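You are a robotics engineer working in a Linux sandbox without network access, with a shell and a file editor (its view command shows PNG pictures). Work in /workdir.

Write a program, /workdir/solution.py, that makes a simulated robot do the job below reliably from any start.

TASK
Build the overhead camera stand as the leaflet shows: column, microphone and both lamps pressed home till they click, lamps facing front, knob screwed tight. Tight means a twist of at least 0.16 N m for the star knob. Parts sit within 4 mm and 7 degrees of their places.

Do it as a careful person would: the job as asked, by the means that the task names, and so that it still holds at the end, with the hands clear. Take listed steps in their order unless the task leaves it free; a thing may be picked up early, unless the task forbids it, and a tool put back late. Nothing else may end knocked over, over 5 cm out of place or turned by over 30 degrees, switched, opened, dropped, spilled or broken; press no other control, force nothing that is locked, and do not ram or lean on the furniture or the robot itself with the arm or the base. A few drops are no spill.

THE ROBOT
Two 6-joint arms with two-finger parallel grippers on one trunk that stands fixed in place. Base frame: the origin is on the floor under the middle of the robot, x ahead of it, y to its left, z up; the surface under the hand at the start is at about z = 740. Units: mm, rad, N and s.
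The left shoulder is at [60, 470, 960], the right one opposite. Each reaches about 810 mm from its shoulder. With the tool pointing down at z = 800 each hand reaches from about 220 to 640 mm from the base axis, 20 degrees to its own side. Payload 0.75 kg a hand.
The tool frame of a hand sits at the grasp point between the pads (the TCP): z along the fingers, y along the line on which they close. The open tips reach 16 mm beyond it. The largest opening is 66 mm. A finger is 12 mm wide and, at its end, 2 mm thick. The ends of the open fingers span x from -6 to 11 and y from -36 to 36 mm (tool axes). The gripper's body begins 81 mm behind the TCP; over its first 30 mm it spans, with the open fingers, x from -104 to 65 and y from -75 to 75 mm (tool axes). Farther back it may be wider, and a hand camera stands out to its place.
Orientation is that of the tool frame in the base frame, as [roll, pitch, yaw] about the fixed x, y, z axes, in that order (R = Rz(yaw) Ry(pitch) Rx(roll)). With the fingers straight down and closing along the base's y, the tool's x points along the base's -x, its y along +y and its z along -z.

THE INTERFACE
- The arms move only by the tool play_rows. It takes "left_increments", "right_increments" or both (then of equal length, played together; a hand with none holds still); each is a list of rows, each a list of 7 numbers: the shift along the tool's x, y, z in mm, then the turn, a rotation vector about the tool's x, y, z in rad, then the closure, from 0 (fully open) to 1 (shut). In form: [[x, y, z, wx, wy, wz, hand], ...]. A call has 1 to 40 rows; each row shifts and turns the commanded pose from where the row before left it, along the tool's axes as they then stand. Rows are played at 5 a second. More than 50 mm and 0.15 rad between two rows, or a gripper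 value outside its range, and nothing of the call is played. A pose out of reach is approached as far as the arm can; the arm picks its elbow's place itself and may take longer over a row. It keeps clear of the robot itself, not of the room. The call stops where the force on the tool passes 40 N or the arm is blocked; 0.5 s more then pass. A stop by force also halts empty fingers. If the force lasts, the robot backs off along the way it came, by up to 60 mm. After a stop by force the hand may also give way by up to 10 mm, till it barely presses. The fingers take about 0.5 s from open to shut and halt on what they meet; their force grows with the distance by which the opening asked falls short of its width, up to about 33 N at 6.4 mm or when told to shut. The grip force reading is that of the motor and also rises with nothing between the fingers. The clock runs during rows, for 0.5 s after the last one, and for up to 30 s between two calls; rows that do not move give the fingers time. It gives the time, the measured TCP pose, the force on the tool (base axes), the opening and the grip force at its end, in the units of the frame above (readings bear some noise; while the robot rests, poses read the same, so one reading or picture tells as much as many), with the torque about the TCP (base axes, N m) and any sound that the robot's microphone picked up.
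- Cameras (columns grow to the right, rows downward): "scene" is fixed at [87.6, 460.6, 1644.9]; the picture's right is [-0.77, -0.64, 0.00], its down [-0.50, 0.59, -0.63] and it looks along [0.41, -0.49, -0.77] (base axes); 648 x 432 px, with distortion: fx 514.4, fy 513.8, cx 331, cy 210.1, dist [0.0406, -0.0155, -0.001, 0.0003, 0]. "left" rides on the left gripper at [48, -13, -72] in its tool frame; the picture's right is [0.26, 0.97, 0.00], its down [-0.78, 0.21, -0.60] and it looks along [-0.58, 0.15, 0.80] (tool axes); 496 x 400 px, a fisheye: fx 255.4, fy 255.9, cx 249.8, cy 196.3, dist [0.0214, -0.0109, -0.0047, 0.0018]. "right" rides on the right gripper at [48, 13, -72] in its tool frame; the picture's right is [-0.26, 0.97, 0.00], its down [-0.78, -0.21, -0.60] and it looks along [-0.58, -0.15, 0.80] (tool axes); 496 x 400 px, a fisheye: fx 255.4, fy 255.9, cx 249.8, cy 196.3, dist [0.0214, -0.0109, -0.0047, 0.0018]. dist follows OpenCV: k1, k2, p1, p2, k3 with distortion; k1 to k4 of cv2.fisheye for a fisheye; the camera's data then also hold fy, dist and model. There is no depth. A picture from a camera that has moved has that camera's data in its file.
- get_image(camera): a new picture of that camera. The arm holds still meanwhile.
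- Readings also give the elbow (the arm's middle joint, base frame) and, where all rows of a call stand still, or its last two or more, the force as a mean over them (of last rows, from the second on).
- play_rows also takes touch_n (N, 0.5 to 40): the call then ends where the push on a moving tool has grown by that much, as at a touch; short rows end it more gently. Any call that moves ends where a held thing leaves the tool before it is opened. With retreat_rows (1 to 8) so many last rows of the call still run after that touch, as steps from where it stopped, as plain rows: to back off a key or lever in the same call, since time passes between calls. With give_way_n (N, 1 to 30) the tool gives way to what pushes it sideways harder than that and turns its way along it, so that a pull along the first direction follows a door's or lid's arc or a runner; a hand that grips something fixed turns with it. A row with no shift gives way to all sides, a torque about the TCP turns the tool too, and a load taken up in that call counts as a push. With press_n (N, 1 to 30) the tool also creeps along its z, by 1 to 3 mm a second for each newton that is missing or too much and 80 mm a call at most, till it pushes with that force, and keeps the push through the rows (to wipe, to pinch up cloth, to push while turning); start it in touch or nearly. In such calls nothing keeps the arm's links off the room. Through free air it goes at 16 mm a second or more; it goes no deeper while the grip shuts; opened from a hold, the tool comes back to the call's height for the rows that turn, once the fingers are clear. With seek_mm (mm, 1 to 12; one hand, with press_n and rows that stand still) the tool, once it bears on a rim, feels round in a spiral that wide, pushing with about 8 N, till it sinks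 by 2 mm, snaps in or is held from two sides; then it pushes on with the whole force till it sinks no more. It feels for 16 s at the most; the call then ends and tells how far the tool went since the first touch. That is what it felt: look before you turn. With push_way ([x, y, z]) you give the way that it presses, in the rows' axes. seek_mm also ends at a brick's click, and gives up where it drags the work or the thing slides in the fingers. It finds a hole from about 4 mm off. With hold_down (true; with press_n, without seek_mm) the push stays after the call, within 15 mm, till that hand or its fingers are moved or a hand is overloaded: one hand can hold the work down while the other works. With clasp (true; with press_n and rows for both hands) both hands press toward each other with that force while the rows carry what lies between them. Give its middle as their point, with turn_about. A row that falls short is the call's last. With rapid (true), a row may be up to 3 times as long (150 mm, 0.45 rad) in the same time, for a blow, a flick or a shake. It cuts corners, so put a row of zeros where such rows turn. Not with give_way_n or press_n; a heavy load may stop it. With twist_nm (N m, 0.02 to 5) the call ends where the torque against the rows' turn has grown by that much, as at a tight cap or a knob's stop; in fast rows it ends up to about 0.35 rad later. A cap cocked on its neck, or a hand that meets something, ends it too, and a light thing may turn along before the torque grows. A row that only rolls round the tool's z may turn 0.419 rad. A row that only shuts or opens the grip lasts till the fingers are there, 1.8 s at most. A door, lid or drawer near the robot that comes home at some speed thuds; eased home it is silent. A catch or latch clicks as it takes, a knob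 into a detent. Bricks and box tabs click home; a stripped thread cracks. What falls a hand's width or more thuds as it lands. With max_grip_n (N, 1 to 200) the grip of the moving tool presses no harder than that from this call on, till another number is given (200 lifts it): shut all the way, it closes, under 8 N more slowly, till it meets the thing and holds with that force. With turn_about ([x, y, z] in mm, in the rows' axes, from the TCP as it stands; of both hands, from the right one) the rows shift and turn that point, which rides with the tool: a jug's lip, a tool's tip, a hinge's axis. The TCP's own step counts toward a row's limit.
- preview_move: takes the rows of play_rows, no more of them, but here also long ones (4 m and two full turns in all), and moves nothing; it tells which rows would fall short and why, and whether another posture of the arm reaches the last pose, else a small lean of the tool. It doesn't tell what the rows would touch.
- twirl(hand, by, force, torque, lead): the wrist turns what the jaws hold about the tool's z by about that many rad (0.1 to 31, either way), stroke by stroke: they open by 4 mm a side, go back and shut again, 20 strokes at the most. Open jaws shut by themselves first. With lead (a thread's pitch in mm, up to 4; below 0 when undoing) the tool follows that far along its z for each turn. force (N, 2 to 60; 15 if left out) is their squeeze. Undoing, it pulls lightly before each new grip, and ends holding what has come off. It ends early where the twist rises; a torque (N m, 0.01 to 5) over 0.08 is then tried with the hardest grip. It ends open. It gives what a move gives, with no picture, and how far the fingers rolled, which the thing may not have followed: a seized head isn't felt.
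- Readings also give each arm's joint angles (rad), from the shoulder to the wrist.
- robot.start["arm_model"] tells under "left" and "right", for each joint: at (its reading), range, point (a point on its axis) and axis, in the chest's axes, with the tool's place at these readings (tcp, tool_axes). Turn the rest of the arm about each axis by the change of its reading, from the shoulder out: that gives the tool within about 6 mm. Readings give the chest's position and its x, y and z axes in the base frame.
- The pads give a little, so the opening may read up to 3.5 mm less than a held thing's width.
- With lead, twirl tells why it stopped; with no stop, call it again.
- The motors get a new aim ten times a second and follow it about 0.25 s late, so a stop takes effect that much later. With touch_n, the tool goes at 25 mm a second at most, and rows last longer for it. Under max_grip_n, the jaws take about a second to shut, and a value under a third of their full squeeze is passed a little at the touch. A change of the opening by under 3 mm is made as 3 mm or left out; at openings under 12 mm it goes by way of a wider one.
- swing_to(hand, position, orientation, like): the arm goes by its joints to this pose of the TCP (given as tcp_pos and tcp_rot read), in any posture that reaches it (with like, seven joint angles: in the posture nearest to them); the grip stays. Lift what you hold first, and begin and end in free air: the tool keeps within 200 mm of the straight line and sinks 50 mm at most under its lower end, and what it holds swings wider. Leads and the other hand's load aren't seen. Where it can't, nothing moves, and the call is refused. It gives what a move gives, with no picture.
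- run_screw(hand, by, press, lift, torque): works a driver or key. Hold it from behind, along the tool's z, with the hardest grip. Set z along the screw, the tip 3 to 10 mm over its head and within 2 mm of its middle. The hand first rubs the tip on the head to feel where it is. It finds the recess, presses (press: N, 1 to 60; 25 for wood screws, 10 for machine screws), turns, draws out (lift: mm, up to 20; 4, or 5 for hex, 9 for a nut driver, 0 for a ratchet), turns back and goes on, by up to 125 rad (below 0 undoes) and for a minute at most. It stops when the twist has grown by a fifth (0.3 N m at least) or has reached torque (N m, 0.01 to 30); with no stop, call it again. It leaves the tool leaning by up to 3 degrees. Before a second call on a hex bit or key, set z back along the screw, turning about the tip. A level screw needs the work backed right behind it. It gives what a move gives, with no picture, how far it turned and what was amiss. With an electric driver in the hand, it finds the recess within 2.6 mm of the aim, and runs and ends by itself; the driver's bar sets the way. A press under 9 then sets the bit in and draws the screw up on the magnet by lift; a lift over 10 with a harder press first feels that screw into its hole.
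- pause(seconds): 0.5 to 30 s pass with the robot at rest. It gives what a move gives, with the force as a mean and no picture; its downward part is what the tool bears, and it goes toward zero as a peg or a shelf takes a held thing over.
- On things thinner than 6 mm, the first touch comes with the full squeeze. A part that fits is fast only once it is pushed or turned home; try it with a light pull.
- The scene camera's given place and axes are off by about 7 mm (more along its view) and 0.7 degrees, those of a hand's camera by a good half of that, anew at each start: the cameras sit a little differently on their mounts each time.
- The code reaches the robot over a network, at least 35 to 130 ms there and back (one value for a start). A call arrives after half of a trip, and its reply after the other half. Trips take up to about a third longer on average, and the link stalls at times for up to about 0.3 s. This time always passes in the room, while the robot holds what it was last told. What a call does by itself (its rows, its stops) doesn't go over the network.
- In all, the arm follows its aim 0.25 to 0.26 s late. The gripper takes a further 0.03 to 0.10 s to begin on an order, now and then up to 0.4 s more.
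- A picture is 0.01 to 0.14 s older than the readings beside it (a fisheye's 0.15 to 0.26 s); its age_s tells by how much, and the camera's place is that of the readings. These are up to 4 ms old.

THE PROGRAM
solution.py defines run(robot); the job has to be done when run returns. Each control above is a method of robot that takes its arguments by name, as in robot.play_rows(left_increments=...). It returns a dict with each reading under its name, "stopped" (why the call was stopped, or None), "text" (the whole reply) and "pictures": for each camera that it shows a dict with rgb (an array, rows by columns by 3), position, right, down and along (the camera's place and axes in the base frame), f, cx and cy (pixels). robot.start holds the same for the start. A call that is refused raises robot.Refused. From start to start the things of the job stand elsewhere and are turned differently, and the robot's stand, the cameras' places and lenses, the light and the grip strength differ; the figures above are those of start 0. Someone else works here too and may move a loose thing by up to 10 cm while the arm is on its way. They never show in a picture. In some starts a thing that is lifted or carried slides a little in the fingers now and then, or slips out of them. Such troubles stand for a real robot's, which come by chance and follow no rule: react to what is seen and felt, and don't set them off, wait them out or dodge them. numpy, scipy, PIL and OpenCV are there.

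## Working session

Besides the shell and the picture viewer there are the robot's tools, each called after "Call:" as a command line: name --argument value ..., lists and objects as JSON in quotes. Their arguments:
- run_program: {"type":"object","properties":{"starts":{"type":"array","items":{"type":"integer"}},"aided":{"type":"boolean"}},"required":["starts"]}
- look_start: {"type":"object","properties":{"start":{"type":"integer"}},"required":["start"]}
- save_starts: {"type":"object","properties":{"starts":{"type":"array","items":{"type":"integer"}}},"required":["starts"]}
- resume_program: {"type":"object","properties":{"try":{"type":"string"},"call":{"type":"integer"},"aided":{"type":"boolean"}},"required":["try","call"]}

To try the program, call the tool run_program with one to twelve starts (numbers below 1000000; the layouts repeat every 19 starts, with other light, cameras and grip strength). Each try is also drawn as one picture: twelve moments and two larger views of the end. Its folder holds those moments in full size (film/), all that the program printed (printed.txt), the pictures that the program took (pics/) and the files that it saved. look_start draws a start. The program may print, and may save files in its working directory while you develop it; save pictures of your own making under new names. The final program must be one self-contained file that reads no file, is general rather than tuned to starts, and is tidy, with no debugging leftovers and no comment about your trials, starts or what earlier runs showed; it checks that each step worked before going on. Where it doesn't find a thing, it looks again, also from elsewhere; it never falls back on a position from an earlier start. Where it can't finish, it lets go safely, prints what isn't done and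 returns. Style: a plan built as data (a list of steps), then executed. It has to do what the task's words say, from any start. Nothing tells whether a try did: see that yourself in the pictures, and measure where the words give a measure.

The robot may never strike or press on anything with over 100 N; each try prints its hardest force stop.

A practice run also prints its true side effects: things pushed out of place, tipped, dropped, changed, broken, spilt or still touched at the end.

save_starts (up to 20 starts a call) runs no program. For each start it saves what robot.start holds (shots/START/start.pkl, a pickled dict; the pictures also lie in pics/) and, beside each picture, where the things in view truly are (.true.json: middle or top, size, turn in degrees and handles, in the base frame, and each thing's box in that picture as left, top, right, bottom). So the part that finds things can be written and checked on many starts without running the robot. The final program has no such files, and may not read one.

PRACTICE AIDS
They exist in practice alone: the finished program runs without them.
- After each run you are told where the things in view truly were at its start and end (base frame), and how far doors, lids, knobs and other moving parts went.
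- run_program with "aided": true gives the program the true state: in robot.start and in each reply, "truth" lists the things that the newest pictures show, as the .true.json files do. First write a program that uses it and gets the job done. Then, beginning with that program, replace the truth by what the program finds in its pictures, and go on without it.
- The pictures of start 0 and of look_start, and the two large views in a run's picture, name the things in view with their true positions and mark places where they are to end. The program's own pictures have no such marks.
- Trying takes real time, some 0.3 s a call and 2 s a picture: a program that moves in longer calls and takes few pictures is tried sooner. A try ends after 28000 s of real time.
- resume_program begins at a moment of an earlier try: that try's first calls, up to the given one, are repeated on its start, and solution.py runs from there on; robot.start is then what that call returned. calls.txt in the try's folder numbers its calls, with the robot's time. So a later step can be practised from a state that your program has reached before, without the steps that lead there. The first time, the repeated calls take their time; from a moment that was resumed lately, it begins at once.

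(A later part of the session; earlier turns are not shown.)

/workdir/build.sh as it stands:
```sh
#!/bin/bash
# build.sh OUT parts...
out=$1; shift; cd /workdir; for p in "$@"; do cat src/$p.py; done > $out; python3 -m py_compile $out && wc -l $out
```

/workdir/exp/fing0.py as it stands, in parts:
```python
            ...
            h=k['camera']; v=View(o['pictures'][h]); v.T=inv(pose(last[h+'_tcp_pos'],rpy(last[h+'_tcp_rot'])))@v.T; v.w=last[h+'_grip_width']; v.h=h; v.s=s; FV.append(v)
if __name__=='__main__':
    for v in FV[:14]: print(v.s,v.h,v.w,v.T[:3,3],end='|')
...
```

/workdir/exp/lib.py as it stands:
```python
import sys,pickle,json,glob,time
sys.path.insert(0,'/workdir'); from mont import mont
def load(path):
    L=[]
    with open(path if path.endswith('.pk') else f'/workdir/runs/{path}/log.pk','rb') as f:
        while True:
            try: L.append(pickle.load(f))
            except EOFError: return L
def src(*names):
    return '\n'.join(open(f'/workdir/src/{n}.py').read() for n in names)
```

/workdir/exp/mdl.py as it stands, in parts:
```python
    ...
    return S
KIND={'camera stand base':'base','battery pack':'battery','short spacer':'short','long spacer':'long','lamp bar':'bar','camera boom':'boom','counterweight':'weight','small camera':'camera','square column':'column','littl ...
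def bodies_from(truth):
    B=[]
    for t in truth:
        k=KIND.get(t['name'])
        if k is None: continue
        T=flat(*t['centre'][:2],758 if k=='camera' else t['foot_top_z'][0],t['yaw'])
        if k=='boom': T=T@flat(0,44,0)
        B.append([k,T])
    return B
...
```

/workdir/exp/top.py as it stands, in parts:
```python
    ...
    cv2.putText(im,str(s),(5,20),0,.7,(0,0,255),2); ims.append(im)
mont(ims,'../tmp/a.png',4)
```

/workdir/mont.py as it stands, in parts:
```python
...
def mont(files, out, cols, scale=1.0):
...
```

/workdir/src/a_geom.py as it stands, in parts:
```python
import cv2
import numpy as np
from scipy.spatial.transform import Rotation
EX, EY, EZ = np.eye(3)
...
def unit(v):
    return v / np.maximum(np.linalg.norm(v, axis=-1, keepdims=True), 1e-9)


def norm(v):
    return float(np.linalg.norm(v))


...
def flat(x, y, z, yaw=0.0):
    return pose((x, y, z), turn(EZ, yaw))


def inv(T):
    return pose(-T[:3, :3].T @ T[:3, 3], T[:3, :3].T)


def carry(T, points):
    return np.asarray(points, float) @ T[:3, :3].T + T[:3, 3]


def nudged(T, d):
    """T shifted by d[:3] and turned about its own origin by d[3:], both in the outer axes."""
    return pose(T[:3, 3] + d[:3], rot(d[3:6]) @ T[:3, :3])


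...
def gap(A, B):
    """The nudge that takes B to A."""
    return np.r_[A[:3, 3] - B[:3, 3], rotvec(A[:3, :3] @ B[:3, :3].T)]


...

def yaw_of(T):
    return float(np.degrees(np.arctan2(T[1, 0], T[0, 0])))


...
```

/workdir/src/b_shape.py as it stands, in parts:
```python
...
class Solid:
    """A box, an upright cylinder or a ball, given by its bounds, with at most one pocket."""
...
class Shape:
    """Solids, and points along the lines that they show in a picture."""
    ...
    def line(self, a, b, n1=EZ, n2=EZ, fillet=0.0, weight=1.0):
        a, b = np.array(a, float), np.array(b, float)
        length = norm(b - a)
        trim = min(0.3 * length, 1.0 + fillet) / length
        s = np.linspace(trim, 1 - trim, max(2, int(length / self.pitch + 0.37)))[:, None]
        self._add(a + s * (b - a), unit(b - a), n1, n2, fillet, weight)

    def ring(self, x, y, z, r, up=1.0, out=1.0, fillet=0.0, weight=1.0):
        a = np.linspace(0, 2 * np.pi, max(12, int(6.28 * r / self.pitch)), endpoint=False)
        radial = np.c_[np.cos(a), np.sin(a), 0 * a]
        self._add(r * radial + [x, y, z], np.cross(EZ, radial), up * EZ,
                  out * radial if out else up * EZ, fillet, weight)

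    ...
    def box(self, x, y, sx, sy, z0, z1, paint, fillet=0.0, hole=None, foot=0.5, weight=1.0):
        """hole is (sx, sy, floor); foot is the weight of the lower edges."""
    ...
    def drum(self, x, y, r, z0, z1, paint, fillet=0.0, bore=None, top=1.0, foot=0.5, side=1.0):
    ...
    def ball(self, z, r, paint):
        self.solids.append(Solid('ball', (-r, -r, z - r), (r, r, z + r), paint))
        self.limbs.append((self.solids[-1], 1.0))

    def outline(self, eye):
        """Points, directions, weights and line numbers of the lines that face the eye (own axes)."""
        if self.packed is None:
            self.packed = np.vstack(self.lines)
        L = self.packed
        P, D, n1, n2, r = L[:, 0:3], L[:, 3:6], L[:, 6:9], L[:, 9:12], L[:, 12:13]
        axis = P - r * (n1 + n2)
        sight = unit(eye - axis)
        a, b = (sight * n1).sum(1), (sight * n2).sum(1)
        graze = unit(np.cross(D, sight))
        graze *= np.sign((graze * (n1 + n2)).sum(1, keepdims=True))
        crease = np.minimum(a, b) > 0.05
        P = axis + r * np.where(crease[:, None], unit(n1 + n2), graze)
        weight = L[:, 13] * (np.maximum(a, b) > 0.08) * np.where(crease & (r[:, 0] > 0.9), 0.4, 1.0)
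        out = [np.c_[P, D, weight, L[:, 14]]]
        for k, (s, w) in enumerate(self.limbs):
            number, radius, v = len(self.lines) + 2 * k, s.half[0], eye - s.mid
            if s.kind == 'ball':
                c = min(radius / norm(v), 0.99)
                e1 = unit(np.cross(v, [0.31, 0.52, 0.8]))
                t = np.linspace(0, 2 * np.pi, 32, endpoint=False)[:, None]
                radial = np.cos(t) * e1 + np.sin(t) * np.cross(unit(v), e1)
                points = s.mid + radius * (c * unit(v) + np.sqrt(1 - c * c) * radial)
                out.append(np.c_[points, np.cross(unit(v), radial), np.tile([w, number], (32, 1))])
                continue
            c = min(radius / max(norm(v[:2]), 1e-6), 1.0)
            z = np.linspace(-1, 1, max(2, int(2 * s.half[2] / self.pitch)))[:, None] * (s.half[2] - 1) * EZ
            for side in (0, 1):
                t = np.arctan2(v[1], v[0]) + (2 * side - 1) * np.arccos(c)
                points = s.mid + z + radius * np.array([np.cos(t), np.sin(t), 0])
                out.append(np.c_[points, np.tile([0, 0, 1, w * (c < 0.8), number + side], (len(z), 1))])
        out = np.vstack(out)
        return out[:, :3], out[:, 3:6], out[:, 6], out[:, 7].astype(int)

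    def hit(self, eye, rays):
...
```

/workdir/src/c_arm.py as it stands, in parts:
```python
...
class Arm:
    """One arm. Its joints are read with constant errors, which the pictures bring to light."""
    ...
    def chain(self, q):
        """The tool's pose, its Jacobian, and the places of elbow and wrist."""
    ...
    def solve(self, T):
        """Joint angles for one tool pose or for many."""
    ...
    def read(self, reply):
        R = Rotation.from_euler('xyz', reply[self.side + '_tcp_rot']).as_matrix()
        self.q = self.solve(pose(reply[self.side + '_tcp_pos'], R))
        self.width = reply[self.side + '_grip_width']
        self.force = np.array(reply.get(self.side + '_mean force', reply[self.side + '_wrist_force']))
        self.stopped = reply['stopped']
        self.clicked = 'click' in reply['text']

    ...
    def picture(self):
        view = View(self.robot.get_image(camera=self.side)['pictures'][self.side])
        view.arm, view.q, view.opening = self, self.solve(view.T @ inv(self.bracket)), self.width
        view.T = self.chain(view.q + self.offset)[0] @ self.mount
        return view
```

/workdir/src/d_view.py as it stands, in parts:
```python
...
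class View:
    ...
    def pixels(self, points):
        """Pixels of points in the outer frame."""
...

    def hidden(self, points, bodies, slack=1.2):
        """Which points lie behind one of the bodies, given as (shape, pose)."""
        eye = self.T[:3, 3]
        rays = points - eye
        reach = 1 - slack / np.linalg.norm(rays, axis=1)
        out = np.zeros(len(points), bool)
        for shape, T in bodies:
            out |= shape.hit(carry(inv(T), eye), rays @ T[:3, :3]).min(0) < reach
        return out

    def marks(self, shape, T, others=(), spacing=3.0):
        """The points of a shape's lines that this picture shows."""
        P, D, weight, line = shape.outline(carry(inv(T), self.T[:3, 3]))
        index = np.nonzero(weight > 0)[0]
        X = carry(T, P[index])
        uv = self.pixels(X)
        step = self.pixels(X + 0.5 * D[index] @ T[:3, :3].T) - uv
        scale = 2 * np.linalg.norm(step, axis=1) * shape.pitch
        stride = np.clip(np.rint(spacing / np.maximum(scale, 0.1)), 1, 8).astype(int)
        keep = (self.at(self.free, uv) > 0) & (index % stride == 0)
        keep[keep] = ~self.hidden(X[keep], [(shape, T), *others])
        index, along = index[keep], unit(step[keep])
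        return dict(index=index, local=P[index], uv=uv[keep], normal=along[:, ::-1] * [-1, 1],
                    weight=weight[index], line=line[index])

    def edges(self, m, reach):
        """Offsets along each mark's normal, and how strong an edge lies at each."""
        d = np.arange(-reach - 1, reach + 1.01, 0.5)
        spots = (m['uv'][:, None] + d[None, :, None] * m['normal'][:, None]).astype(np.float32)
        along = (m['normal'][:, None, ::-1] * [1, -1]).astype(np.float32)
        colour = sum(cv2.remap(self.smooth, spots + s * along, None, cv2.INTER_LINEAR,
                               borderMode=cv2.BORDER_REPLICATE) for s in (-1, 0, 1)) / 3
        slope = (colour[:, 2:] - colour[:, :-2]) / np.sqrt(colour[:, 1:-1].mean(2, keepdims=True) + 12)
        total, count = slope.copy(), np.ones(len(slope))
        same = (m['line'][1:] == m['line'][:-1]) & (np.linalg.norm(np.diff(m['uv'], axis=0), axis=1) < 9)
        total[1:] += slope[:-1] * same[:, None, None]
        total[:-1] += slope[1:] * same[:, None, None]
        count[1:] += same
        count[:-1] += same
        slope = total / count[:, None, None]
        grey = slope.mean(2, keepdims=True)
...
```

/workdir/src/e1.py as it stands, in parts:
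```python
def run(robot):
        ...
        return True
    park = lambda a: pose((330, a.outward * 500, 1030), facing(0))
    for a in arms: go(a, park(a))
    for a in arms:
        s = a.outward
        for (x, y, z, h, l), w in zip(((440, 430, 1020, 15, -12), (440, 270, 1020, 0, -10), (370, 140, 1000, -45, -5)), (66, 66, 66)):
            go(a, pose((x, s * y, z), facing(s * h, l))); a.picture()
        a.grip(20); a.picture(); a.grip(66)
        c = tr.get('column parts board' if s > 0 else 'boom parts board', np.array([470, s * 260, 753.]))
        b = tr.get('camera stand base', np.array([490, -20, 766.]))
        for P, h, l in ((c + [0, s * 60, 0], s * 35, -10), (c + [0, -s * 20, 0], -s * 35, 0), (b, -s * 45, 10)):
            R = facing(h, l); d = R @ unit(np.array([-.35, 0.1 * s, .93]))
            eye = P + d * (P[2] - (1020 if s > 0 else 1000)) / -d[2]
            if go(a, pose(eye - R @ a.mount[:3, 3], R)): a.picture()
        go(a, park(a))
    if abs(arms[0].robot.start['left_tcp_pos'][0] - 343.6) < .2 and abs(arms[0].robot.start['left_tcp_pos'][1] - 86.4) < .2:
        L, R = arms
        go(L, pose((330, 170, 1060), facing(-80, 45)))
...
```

View /workdir/tmp/a.png

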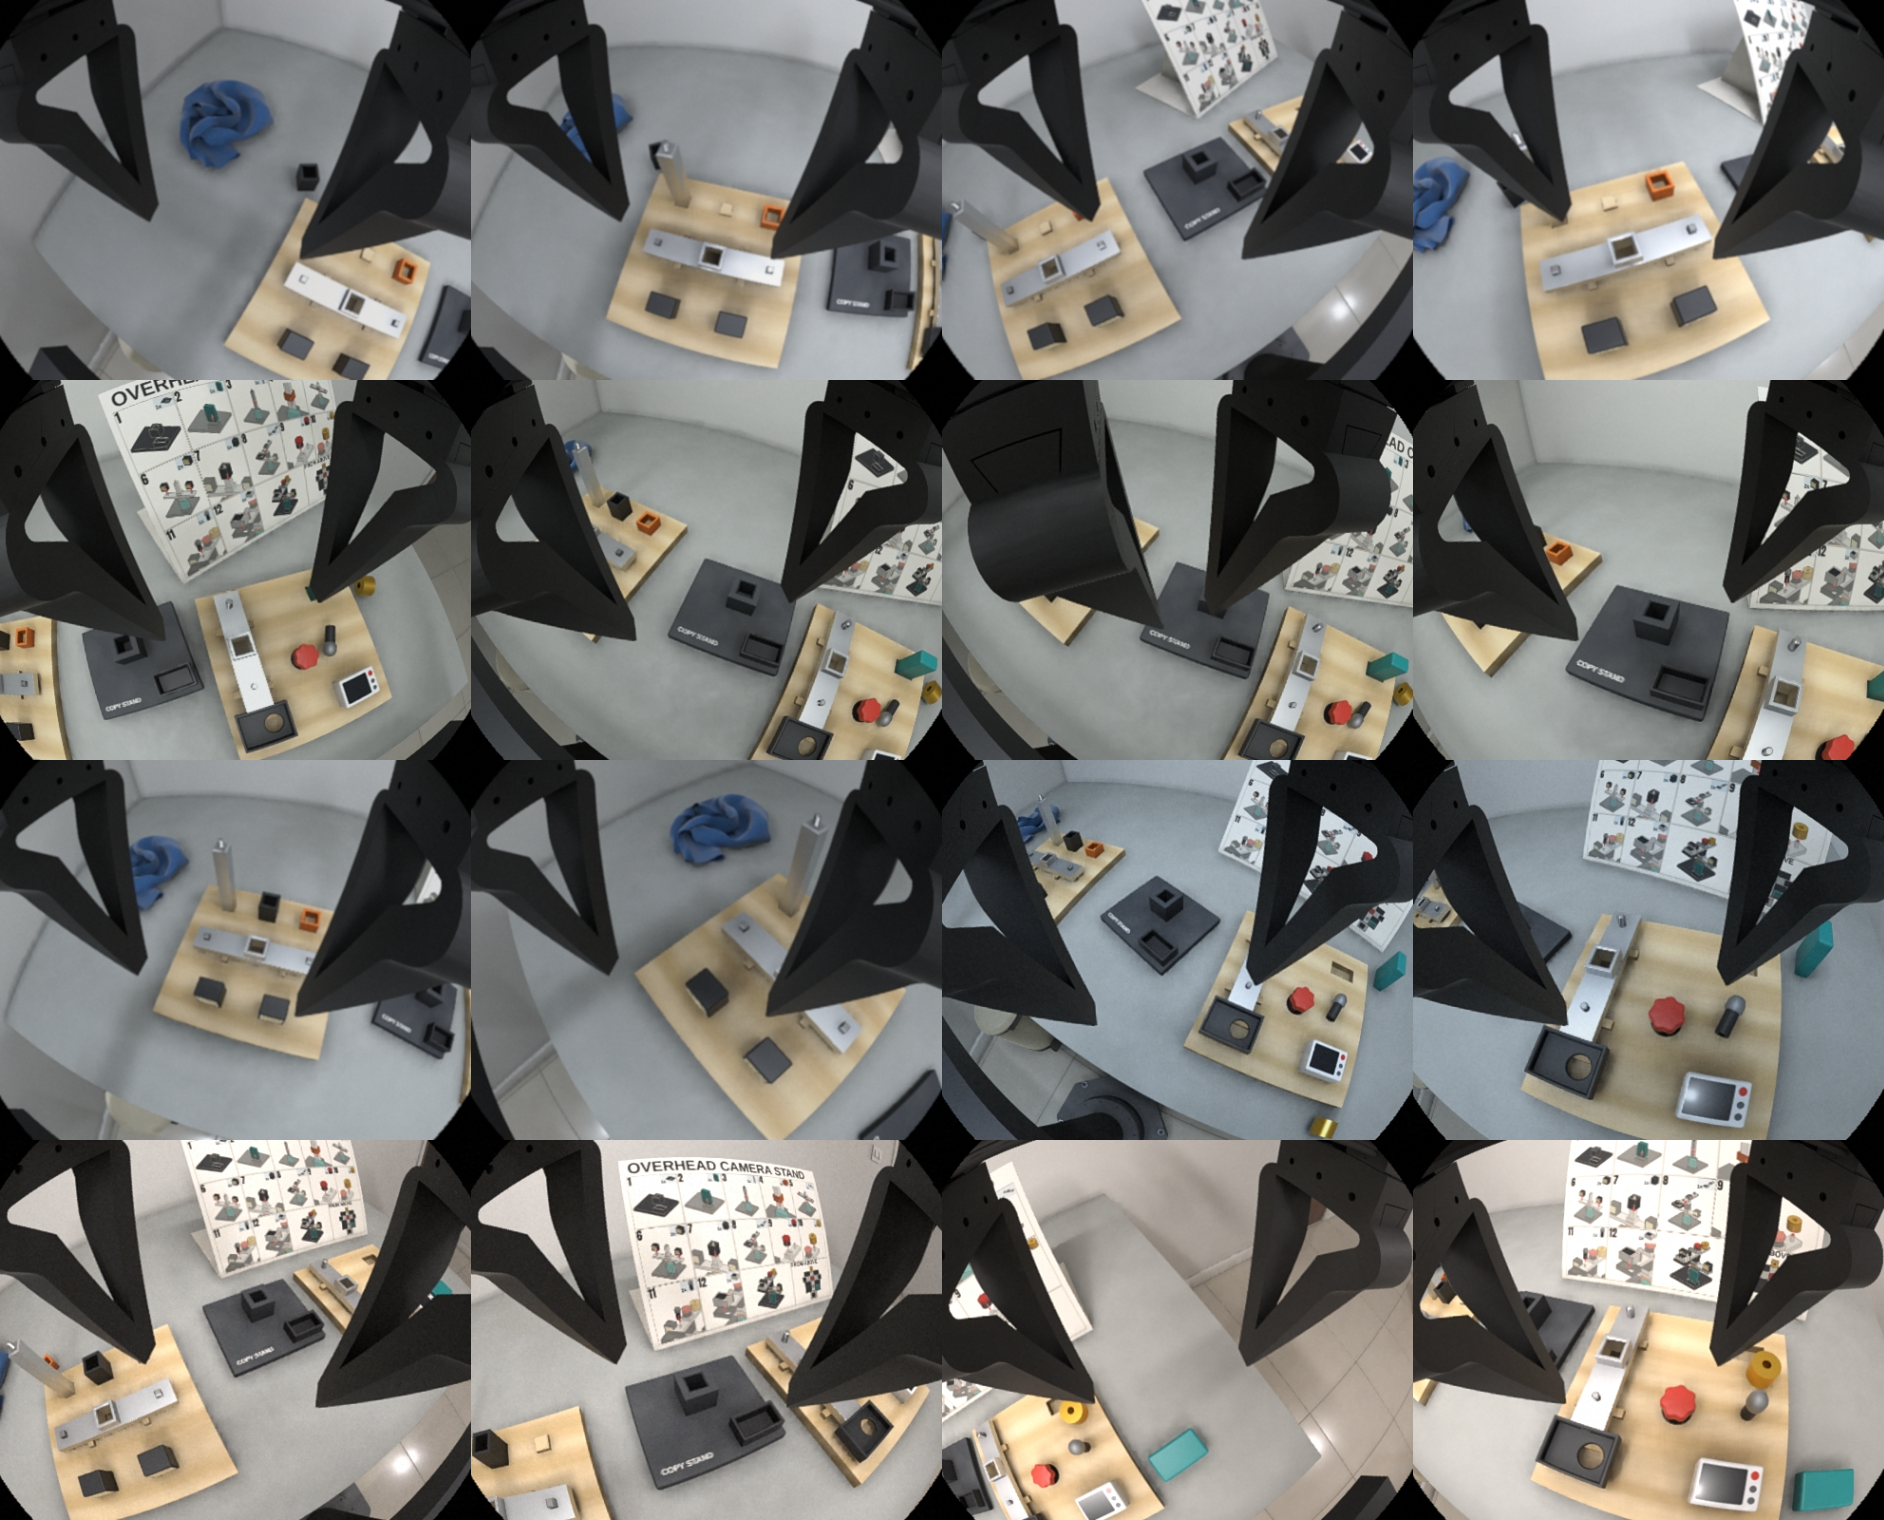

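```bash
cd /workdir
python3 - <<'E'
import re
s=open('src/b_shape.py').read()
s=s.replace('''        """Points, directions, weights and line numbers of the lines that face the eye (own axes)."""''','''        """The lines that face the eye, in the shape's own axes: a row for each point, with its place,
        its direction, the place of the unrounded edge, a weight and the line's number."""''')
s=s.replace('''        P = axis + r * np.where(crease[:, None], unit(n1 + n2), graze)
''','''        seen = axis + r * np.where(crease[:, None], unit(n1 + n2), graze)
''')
s=s.replace("out = [np.c_[P, D, weight, L[:, 14]]]","out = [np.c_[seen, D, P, weight, L[:, 14]]]")
s=s.replace("np.cross(unit(v), radial), np.tile([w, number], (32, 1))]","np.cross(unit(v), radial), points, np.tile([w, number], (32, 1))]")
s=s.replace("out.append(np.c_[points, np.tile([0, 0, 1, w * (c < 0.8), number + side], (len(z), 1))])","out.append(np.c_[points, np.tile(EZ, (len(z), 1)), points,\n                                 np.tile([w * (c < 0.8), number + side], (len(z), 1))])")
s=s.replace('''        out = np.vstack(out)
        return out[:, :3], out[:, 3:6], out[:, 6], out[:, 7].astype(int)
''','''        return np.vstack(out)
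''')
s=s.replace('''    def outline(self, eye):''','''    def patch(self, lo, hi, paint):
        """A flat rectangle of another colour on a face."""
        lo, hi = np.array(lo, float), np.array(hi, float)
        a, b = np.eye(3)[hi > lo] * (hi - lo)
        normal = (hi == lo) * np.sign(lo)
        corners = [lo, lo + a, hi, lo + b]
        for i in range(4):
            self.line(corners[i - 1], corners[i], normal, normal)
        self.solids.append(Solid('box', lo - 0.1 * (hi == lo), hi + 0.1 * (hi == lo), paint))

    def bounds(self):
        return np.min([s.lo for s in self.solids], axis=0), np.max([s.hi for s in self.solids], axis=0)

    def corners(self):
        return np.array(list(product(*zip(*self.bounds()))))

    def outline(self, eye):''')
open('src/b_shape.py','w').write(s)
s=open('src/a_geom.py').read()
s=s.replace("import cv2\n","from itertools import product\n\nimport cv2\n")
s=s.replace('''def yaw_of(T):''','''def lever(a):
    """Turns a nudge about one point into the same nudge about the point a further on."""
    M = np.eye(6)
    M[:3, 3:] = np.cross(np.eye(3), a).T
    return M


def spread(xy, z, tilt, yaw):
    """Standard deviations of a nudge, from mm and degrees."""
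    return np.r_[xy, xy, z, np.radians([tilt, tilt, yaw])]


def yaw_of(T):''')
open('src/a_geom.py','w').write(s)
E
cat > src/e_parts.py <<'E'
# ---------------------------------------------------------------- the kit
# Every part has z up from its foot and its front toward -y, as it sits in the finished stand.
TABLE, BOARD = 740.0, 18.0


def kit_shapes():
    kit = {name: Shape() for name in ('base', 'battery', 'column', 'short spacer', 'long spacer', 'lamp bar',
                                      'lamp', 'boom', 'knob', 'counterweight', 'microphone', 'camera')}
    kit['board'] = Shape(3.0)
    kit['board'].box(0, 0, 250, 250, 0, BOARD, 'wood', foot=0.5)
    s = kit['base']
    s.box(0, 0, 160, 140, 0, 16, 'dark', fillet=5.5, foot=0.5)
    s.box(0, 20, 39.6, 39.6, 16, 52, 'dark', hole=(20.6, 20.6, 16))
    s.box(50, -45, 54, 31, 16, 33, 'dark', hole=(48, 25, 16))
    kit['battery'].box(0, 0, 44, 22, 0, 75, 'teal', fillet=4)
    kit['column'].box(0, 0, 20, 20, 0, 146, 'metal')
    kit['column'].drum(0, 0, 3.8, 146, 160, 'metal', side=0.5, top=0.5)
    kit['short spacer'].box(0, 0, 29.6, 29.6, 0, 22, 'orange', hole=(21, 21, -1))
    kit['long spacer'].box(0, 0, 29.6, 29.6, 0, 40, 'dark', hole=(21, 21, -1))
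    s = kit['lamp bar']
    s.box(0, 0, 194, 36, 0, 12, 'metal')
    s.box(0, 0, 31, 31, 12, 26, 'metal', hole=(22.6, 22.6, -1))
    for x in (-78, 78):
        s.box(x, 0, 9, 9, 12, 20, 'metal', weight=0.6)
    kit['lamp'].box(0, 0, 36, 28, 0, 36, 'dark', fillet=2)
    kit['lamp'].patch((-15.3, -14, 5.2), (15.3, -14, 32.6), 'light')
    s = kit['boom']
    s.box(0, -4, 36, 166, 0, 12, 'metal')
    s.box(0, 0, 31, 31, 12, 26, 'metal', hole=(22.6, 22.6, -1))
    s.drum(0, 59.5, 4.8, 12, 29.5, 'metal')
    s.drum(0, -55.3, 3.6, 12, 20, 'metal')
    s.box(0, -113, 70, 52, 0, 16, 'dark', hole=(64.6, 46.6, 4))
    s.ring(11.7, -113, 4, 12.8, 1, -1)
    s = kit['knob']
    s.drum(0, 0, 17.2, 14, 27, 'red', fillet=2.5)
    s.drum(0, 0, 16.1, 0, 3.7, 'dark')
    s.drum(0, 0, 8, 3.7, 14, 'dark', top=0, foot=0)
    kit['counterweight'].drum(0, 0, 17.9, 0, 24, 'yellow', bore=5.0)
    kit['microphone'].drum(0, 0, 7.7, 0, 26.3, 'dark', top=0)
    kit['microphone'].ball(34.3, 11.2, 'metal')
    s = kit['camera']
    s.box(0, 0, 60, 42, 0, 28, 'white', fillet=3)
    s.patch((-26.2, -15.9, 28), (14.2, 15.9, 28), None)
    s.drum(12, 0, 11, -11, 0, 'dark', top=0)
    for y in (-11.5, 0, 11.5):
        s.drum(21.8, y, 3.3, 27, 28.1, 'red' if y > 0 else None, foot=0, side=0)
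    return kit


SHAPES = kit_shapes()


# ---------------------------------------------------------------- the gripper
def finger_pieces(opening):
    """Corner points of the convex pieces that make up both fingers, in the tool's axes."""
    heel = [(-32.5, 8.5, -68.5), (-12.4, 35.4, -68.5)]
    wedge = [(x, y, 16) for x in (-1.8, 7.9) for y in (0.1, 1.6)] + [(18.5, 24.8, -37), (15.9, 4.8, -28.8)]
    bulge = [(16.6 + 10 * np.cos(a), y, -49.4 + 10 * np.sin(a)) for a in np.arange(12) * np.pi / 6 for y in (7.8, 26.4)]
    carriage = list(product((-32, 20), (6, 45), (-66, -80)))
    return [(np.array(piece) + [0, opening / 2, 0]) * [1, side, 1]
            for piece in (wedge + heel, bulge + heel, bulge + carriage) for side in (-1, 1)]


def rim(points, camera):
    """The pairs of points between which the outline of their hull runs, seen from a camera."""
    x = carry(inv(camera), points)
    hull = points[cv2.convexHull((x[:, :2] / np.maximum(x[:, 2:], 2)).astype(np.float32), returnPoints=False)[:, 0]]
    return list(zip(hull, np.roll(hull, 1, axis=0)))


def fingers_shape(opening, camera):
    """The outline of the fingers' pointed ends."""
    shape = Shape(1.5)
    for piece in finger_pieces(opening)[:2]:
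        for a, b in rim(piece, camera):
            low, high = sorted((a, b), key=lambda p: p[2])
            if high[2] > 0:
                low = high + (low - high) * min(1.0, 42 / max(high[2] - low[2], 1))
                sight = unit(camera[:3, 3] - high)
                shape.line(low, high, sight, sight)
    return shape


def mask_fingers(view):
    tool = view.T @ inv(view.arm.mount)
    mask = np.zeros_like(view.free)
    share = np.linspace(0, 1, 8)[:, None]
    for piece in finger_pieces(view.opening):
        border = np.vstack([b + share * (a - b) for a, b in rim(piece, view.arm.mount)])
        cv2.fillPoly(mask, [np.rint(view.pixels(carry(tool, border))).astype(np.int32)], 1)
    view.free[cv2.dilate(mask, cv2.getStructuringElement(cv2.MORPH_ELLIPSE, (11, 11))) > 0] = 0


E
python3 - <<'E'
s=open('/workdir/src/d_view.py').read()
i=s.index("    def hidden(")
s=s[:i]+'''    def hidden(self, points, bodies, slack=1.2):
        """Which points lie behind one of the bodies, given as (shape, pose)."""
        eye = self.T[:3, 3]
        rays = points - eye
        reach = 1 - slack / np.linalg.norm(rays, axis=1)
        out = np.zeros(len(points), bool)
        for shape, T in bodies:
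            if shape.solids and len(points):
                out |= shape.hit(carry(inv(T), eye), rays @ T[:3, :3]).min(0) < reach
        return out

    def in_line(self, shape, T, bodies):
        """Those of the bodies that may stand between the camera and a shape."""
        def cone(shape, T):
            lo, hi = shape.bounds()
            sight = carry(T, (lo + hi) / 2) - self.T[:3, 3]
            return unit(sight), np.arcsin(min(1.0, norm(hi - lo) / 2 / norm(sight)))
        if not shape.solids:
            return []
        sight, width = cone(shape, T)
        return [body for body in bodies for other, extra in [cone(*body)]
                if np.arccos(np.clip(sight @ other, -1, 1)) < width + extra]

    def marks(self, shape, T, others=(), spacing=3.5):
        """The points of a shape's lines that this picture shows."""
        rows = shape.outline(carry(inv(T), self.T[:3, 3]))
        index = np.nonzero(rows[:, 9] > 0)[0]
        rows = rows[index]
        X = carry(T, rows[:, :3])
        uv = self.pixels(X)
        step = self.pixels(X + 0.5 * rows[:, 3:6] @ T[:3, :3].T) - uv
        pitch = 2 * np.linalg.norm(step, axis=1) * shape.pitch
        stride = np.clip(np.rint(spacing / np.maximum(pitch, 0.1)), 1, 8).astype(int)
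        keep = index % stride == 0
        keep[keep] = ~self.hidden(carry(T, rows[keep, 6:9]), [(shape, T)])
        whole = (rows[keep, 9] * stride[keep]).sum()
        keep &= self.at(self.free, uv) > 0
        keep[keep] = ~self.hidden(X[keep], others)
        X, uv, normal = X[keep], uv[keep], unit(step[keep])[:, ::-1] * [-1, 1]
        pull = np.stack([((self.pixels(X + 0.01 * e) - uv) * normal).sum(1) * 100 for e in np.eye(3)], 1)
        return SimpleNamespace(uv=uv, normal=normal, weight=rows[keep, 9], line=rows[keep, 10].astype(int),
                               share=(rows[keep, 9] * stride[keep]).sum() / max(whole, 1e-6),
                               scale=np.linalg.norm(pull, axis=1), pull=np.c_[pull, np.cross(X - T[:3, 3], pull)])

    def edges(self, marks, reach):
        """Offsets along each mark's normal, and how strong an edge lies at each."""
        d = np.arange(-reach - 1, reach + 1.01, 0.5)
        spots = (marks.uv[:, None] + d[None, :, None] * marks.normal[:, None]).astype(np.float32)
        along = (marks.normal[:, None, ::-1] * [1, -1]).astype(np.float32)
        colour = sum(cv2.remap(self.smooth, spots + s * along, None, cv2.INTER_LINEAR,
                               borderMode=cv2.BORDER_REPLICATE) for s in (-1.2, 0, 1.2)) / 3
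        slope = (colour[:, 2:] - colour[:, :-2]) / np.sqrt(colour[:, 1:-1].mean(2, keepdims=True) + 12)
        total, count = slope.copy(), np.ones(len(slope))
        same = (marks.line[1:] == marks.line[:-1]) & (np.linalg.norm(np.diff(marks.uv, axis=0), axis=1) < 9)
        total[1:] += slope[:-1] * same[:, None, None]
        total[:-1] += slope[1:] * same[:, None, None]
        count[1:] += same
        count[:-1] += same
        slope = total / count[:, None, None]
        grey = slope.mean(2, keepdims=True)
        strength = np.sqrt(grey[..., 0] ** 2 + 2.0 * ((slope - grey) ** 2).mean(2))
        strength *= self.at(self.free, spots[:, 1:-1])
        a, b, c = strength[:, :-2], strength[:, 1:-1], strength[:, 2:]
        peak = (b > a) & (b >= c) & (a > 0) & (c > 0)
        return d[2:-2] + peak * 0.25 * (a - c) / np.minimum(a - 2 * b + c, -1e-6), peak * b

    def match(self, marks, width):
        """For each mark the offset of the likeliest edge, and how clear that edge is (0 to 1)."""
        d, strength = self.edges(marks, np.ceil(2.2 * width + 1))
        clear = clearness(strength)
        best = np.argmax(clear * strength ** 0.3 * np.exp(-0.5 * (d / width) ** 2), axis=1)
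        rows = np.arange(len(d))
        return d[rows, best], clear[rows, best]

    def scan(self, marks, cover, rng):
        """Of the nudges that a covariance allows, the one that lays most marks on edges."""
        width = np.sqrt(((marks.pull @ cover) * marks.pull).sum(1)).mean()
        reach = np.ceil(min(3 * width + 3, 45))
        clear = clearness(self.edges(marks, reach)[1], 0.45).astype(np.float32)
        stiff = np.linalg.inv(cover)
        mean, rows = np.zeros(6), np.arange(len(clear))
        for blur in np.geomspace(max(1.0, width / 3), 0.8, 3):
            near = cv2.dilate(clear, np.ones((1, 2 * int(blur) + 1), np.uint8))
            near = cv2.blur(cv2.dilate(near, np.ones((1, 3), np.uint8)), (2 * int(blur) + 3, 1))
            near[:, [0, -1]] = near.mean(1, keepdims=True)
            tries = mean + rng.standard_normal((500, 6)) @ np.linalg.cholesky(cover).T
            tries[0] = mean
            at = np.clip(np.rint(2 * (tries @ marks.pull.T + reach)).astype(int), 0, near.shape[1] - 1)
            score = near[rows, at] @ marks.weight / marks.weight.sum() - 0.004 * ((tries @ stiff) * tries).sum(1)
            best = tries[np.argsort(-score)[:20]]
            mean, cover = best[0], np.cov(best.T) + 0.02 * cover
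        return mean

    def align(self, shape, T, cover, others=(), near=None):
        """Fit a shape to the picture's edges, from a pose known to within a covariance."""
        others = self.in_line(shape, T, others)
        rng, stiff, start = np.random.default_rng(1), np.linalg.inv(cover), T
        search = cover if near is None else np.linalg.inv(stiff + np.diag(near ** -2.0))
        for width in (0, 0, 1.8, 1.2, 1.0):
            marks = self.marks(shape, T, others)
            if len(marks.uv) < 8:
                return None
            if not width:
                if np.sqrt(((marks.pull @ search) * marks.pull).sum(1)).mean() > 1.2:
                    T, search = nudged(T, self.scan(marks, search, rng)), search / 9
                continue
            grain = 0.55 + 0.16 * marks.scale
            offset, clear = self.match(marks, width * np.median(grain) / 0.8)
            trust = marks.weight * clear / grain ** 2 / (1 + 0.25 * np.bincount(marks.line)[marks.line])
            step, drift = np.zeros(6), gap(T, start)
            for _ in range(4):
                miss = (offset - marks.pull @ step) / grain
                weighted = marks.pull.T * trust / (1 + (miss / width) ** 2) ** 2
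                knowledge = 2 * weighted @ marks.pull
                step = np.linalg.solve(knowledge + stiff, 2 * weighted @ offset - stiff @ drift)
            T = nudged(T, step)
        hit = clear * np.exp(-0.5 * ((offset - marks.pull @ step) / grain) ** 2)
        drift = gap(T, start)
        return SimpleNamespace(T=T, knowledge=knowledge, edges=float(hit @ marks.weight / marks.weight.sum()),
                               share=marks.share, count=float(marks.weight.sum()), others=others,
                               surprise=float(np.sqrt(drift @ stiff @ drift)))


def clearness(strength, faint=0.2):
    return strength ** 2 / (strength ** 2 + faint ** 2)


'''
open('/workdir/src/d_view.py','w').write(s)
s=open('/workdir/src/a_geom.py').read()
s=s.replace("from itertools import product\n","from itertools import product\nfrom types import SimpleNamespace\n")
open('/workdir/src/a_geom.py','w').write(s)
E
cat > src/f_world.py <<'E'
# ---------------------------------------------------------------- what is known of the bench
class Thing:
    """A part or a board. Its pose is kept relative to what carries it: a hand, a part, or nothing."""

    def __init__(self, name, kind=None):
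        self.name, self.kind = name, kind or name
        self.shape = SHAPES[self.kind]
        self.parent, self.local = None, None

    @property
    def T(self):
        return self.local if self.parent is None else self.parent.T @ self.local

    @property
    def middle(self):
        return carry(self.T, np.mean(self.shape.bounds(), axis=0))


class Belief:
    """A Kalman filter over the arms' joint errors, the cameras' mounts and the things' poses."""

    def __init__(self, arms, things):
        self.arms, self.things = arms, things
        keys = [*arms, *[(arm, 'mount') for arm in arms], *things]
        self.slot = {key: slice(6 * i, 6 * i + 6) for i, key in enumerate(keys)}
        self.P = np.eye(6 * len(keys))
        for arm in arms:
            self.forget(arm, np.full(6, 0.035))
            self.forget((arm, 'mount'), spread(3.5, 3.5, 0.35, 0.35))

    def forget(self, key, sigma):
        i = self.slot[key]
        self.P[i, :], self.P[:, i] = 0, 0
        self.doubt(key, sigma)

    def doubt(self, key, sigma, axes=None):
        M = np.diag(sigma) if axes is None else np.kron(np.eye(2), axes) * sigma
        self.P[self.slot[key], self.slot[key]] += M @ M.T

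    def put(self, thing, T, sigma, parent=None):
        thing.parent, thing.local = parent, T if parent is None else inv(parent.T) @ T
        self.forget(thing, sigma)

    def bodies(self, *without):
        return [(t.shape, t.T) for t in self.things if t.local is not None and t not in without]

    def aim(self, view):
        view.T = view.arm.chain(view.q + view.arm.offset)[0] @ view.arm.mount

    def effect(self, view, thing, origin):
        """How errors in the state show as a nudge of a thing (or the fingers) in front of a camera."""
        A = np.zeros((6, len(self.P)))
        tool, J = view.arm.chain(view.q + view.arm.offset)[:2]
        A[:, self.slot[view.arm, 'mount']] = -lever(origin - view.T[:3, 3]) @ np.kron(np.eye(2), tool[:3, :3])
        while isinstance(thing, Thing):
            axes = np.eye(3) if thing.parent is None else thing.parent.T[:3, :3]
            A[:, self.slot[thing]] = lever(origin - thing.T[:3, 3]) @ np.kron(np.eye(2), axes)
            thing = thing.parent
        if thing is not view.arm:
            A[:, self.slot[view.arm]] = -lever(origin - tool[:3, 3]) @ J
        return A

    def cover(self, view, thing):
        A = self.effect(view, thing, thing.T[:3, 3])
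        return A @ self.P @ A.T

    def learn(self, view, thing, fit):
        """Take in a fit of a thing, or of an arm's own fingers."""
        seen = inv(view.T) @ fit.T
        A = self.effect(view, thing, fit.T[:3, 3])
        cover = A @ self.P @ A.T
        gain = self.P @ A.T @ np.linalg.inv(cover)
        for _ in range(2):
            change = gain @ gap(view.T @ seen, thing.T)
            for arm in self.arms:
                arm.offset = arm.offset + change[self.slot[arm]]
                arm.mount = nudged(arm.mount, change[self.slot[arm, 'mount']])
            for t in self.things:
                if t.local is not None:
                    t.local = nudged(t.local, change[self.slot[t]])
            self.aim(view)
        self.P -= gain @ (cover - np.linalg.inv(np.linalg.inv(cover) + fit.knowledge)) @ gain.T
        self.P = (self.P + self.P.T) / 2


E
cat > exp/t2.py <<'E'
from lib import *
exec(src('a_geom','b_shape','c_arm','d_view','e_parts','f_world'))
np.set_printoptions(precision=1,suppress=True,linewidth=200)
KIND={'camera stand base':'base','battery pack':'battery','camera boom':'boom','small camera':'camera','square column':'column','little lamp':'lamp','star knob':'knob','boom parts board':'board','column parts board':'board','short spacer':0,'long spacer':0,'lamp bar':0,'counterweight':0,'microphone':0}
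def truths(L):
    D={}
    for n,k,o in L:
        for t in o.get('truth',[]):
            if t['name'] in KIND and t['tilt']<5 and not(t['name']=='battery pack' and t['centre'][2]<760):
                kind=KIND[t['name']] or t['name']; T=flat(*t['centre'][:2],758 if kind=='camera' else t['foot_top_z'][0],t['yaw'])
                if kind=='boom': T=T@flat(0,30,0)
                D[t['name']+(str(round(t['centre'][1]/40)) if kind=='lamp' else '')]=(kind,T)
    return dict(sorted(D.items(),key=lambda a:-np.prod(np.ptp(SHAPES[a[1][0]].corners(),axis=0)[:2])))
def draw(v,bodies,zoom=2,box=None):
    im=(255*(v.rgb[...,::-1]/255.)**.7).astype(np.uint8); im[v.free==0]=im[v.free==0]//2+np.uint8([60,0,0])
    im=cv2.resize(im,None,fx=zoom,fy=zoom,interpolation=cv2.INTER_CUBIC)
    for i,(s,T) in enumerate(bodies):
        for u in v.marks(s,T,bodies[:i]+bodies[i+1:]).uv: cv2.circle(im,tuple(np.rint((u+.5)*zoom*4-2).astype(int)),3,(0,255,0),-1,cv2.LINE_AA,2)
    if box is not None: im=cv2.getRectSubPix(im,(int(2*box[2]*zoom),)*2,(box[0]*zoom,box[1]*zoom))
    return cv2.rotate(im,cv2.ROTATE_180)
def go(run,verbose=False):
    L=load(run)
    class R:
        start=L[0][2]
        def get_image(camera): return cur
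    arms={s:Arm(R,s) for s in('left','right')}; tr=truths(L); th=[Thing(n,k) for n,(k,T) in tr.items()]; B=Belief(list(arms.values()),th)
    for t in th: B.put(t,tr[t.name][1],spread(.5,.3,.2,.5))
    views=[]; n={'left':0,'right':0}
    for name,k,cur in L[1:]:
        if name!='get_image':
            for a in arms.values(): a.read(cur)
            continue
        if k['camera']=='scene' or len(views)>=14: continue
        a=arms[k['camera']]; v=a.picture(); n[a.side]+=1; B.doubt(a,np.full(6,.0012)); out=''
        if n[a.side]<=2:
            f=v.align(fingers_shape(66,a.mount),a.T,B.cover(v,a)); 
            B.learn(v,a,f); out+=f'fing {f.edges:.2f} '
        mask_fingers(v); v.fits={}
        for t in sorted(th,key=lambda t:(t.kind not in('board','base'))*1e4+norm(t.T[:2,3]-v.T[:2,3])):
            t0=time.time(); f=v.align(t.shape,t.T,B.cover(v,t),B.bodies(t))
            if f is None or f.share<.25: continue
            out+=f'{t.kind[:5]} {f.edges:.2f}/{f.surprise:.0f} '; v.fits[t]=f
            if f.edges>.35: B.learn(v,t,f)
        if verbose: print(a.side[0],out)
        views.append(v); v.bodies=B.bodies()
    for a in arms.values(): print(run,a.side,a.offset*1000,gap(a.mount,a.bracket)*[1,1,1,57,57,57],np.sqrt(np.diag(B.P)[B.slot[a]])*1000,np.sqrt(np.diag(B.P)[B.slot[a,'mount']])[:3])
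    return B,views
if __name__=='__main__':
    t0=time.time(); B,views=go(sys.argv[1],True); print(time.time()-t0)
    mont([draw(views[i],views[i].bodies) for i in map(int,sys.argv[2:])],'../tmp/a.png',2)
E
cd exp; python3 t2.py 008_start22 0 5 8 12
```

```text
l fing 0.99 board 0.95/1 lamp 0.91/0 lamp  0.79/0 lamp 0.85/0 long  0.54/1 short 0.67/1 
l fing 0.83 board 0.96/2 base 0.61/1 lamp 0.99/0 lamp  0.77/1 lamp 0.89/1 short 0.84/1 colum 0.65/1 long  0.41/1 
l board 0.84/2 base 0.74/1 board 0.83/0 lamp 0.72/1 lamp 0.70/1 lamp  0.73/1 colum 0.58/0 boom 0.64/0 
l board 0.95/1 base 0.79/0 lamp 0.74/0 lamp 0.73/0 lamp  0.75/1 short 0.79/1 colum 0.58/0 
l board 0.92/3 lamp  0.81/1 lamp 0.78/1 lamp 0.76/0 colum 0.71/1 short 0.86/1 long  0.48/1 
l board 0.96/1 lamp 0.78/1 lamp 0.87/1 lamp  0.75/1 short 0.75/0 
l base 0.77/1 board 0.92/1 board 0.91/1 lamp  0.79/1 short 0.85/0 boom 0.60/1 
r fing 0.99 batte 0.90/1 micro 0.82/0 camer 0.86/1 knob 0.82/0 boom 0.79/1 
r fing 0.50 board 0.95/2 base 0.66/1 camer 0.92/2 knob 0.88/1 micro 0.69/0 count 0.88/0 boom 0.67/1 batte 0.80/1 
r board 0.97/1 base 0.77/2 board 0.90/1 camer 0.88/0 knob 0.76/0 boom 0.71/1 micro 0.84/0 count 0.81/0 batte 0.86/1 short 0.59/1 colum 0.50/0 long  0.64/0 
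r board 0.97/0 base 0.71/1 camer 0.87/0 knob 0.79/0 boom 0.70/0 micro 0.86/0 count 0.84/0 batte 0.89/0 
r board 0.93/3 knob 0.64/0 micro 0.76/0 camer 0.87/2 count 0.90/0 boom 0.87/2 batte 0.80/1 
r board 0.95/2 camer 0.91/1 knob 0.73/0 micro 0.78/0 boom 0.76/2 count 0.93/1 batte 0.83/1 
r base 0.76/1 board 0.97/0 board 0.89/1 boom 0.80/1 short 0.71/1 long  0.53/0 
008_start22 left [  3.4   1.    0.1   6.2   3.5 -13.6] [-1.6 -4.2 -1.7 -0.2  0.2 -0.1] [1.2 2.  3.6 2.4 3.3 3.3] [0.2 0.3 0.2]
008_start22 right [  7.5  -9.   13.3  -4.  -21.1  16.9] [-9.9 -2.1  4.1 -0.5  0.1 -0.2] [1.2 1.8 3.5 2.5 3.1 3.2] [0.1 0.3 0.2]
2.418632984161377
```

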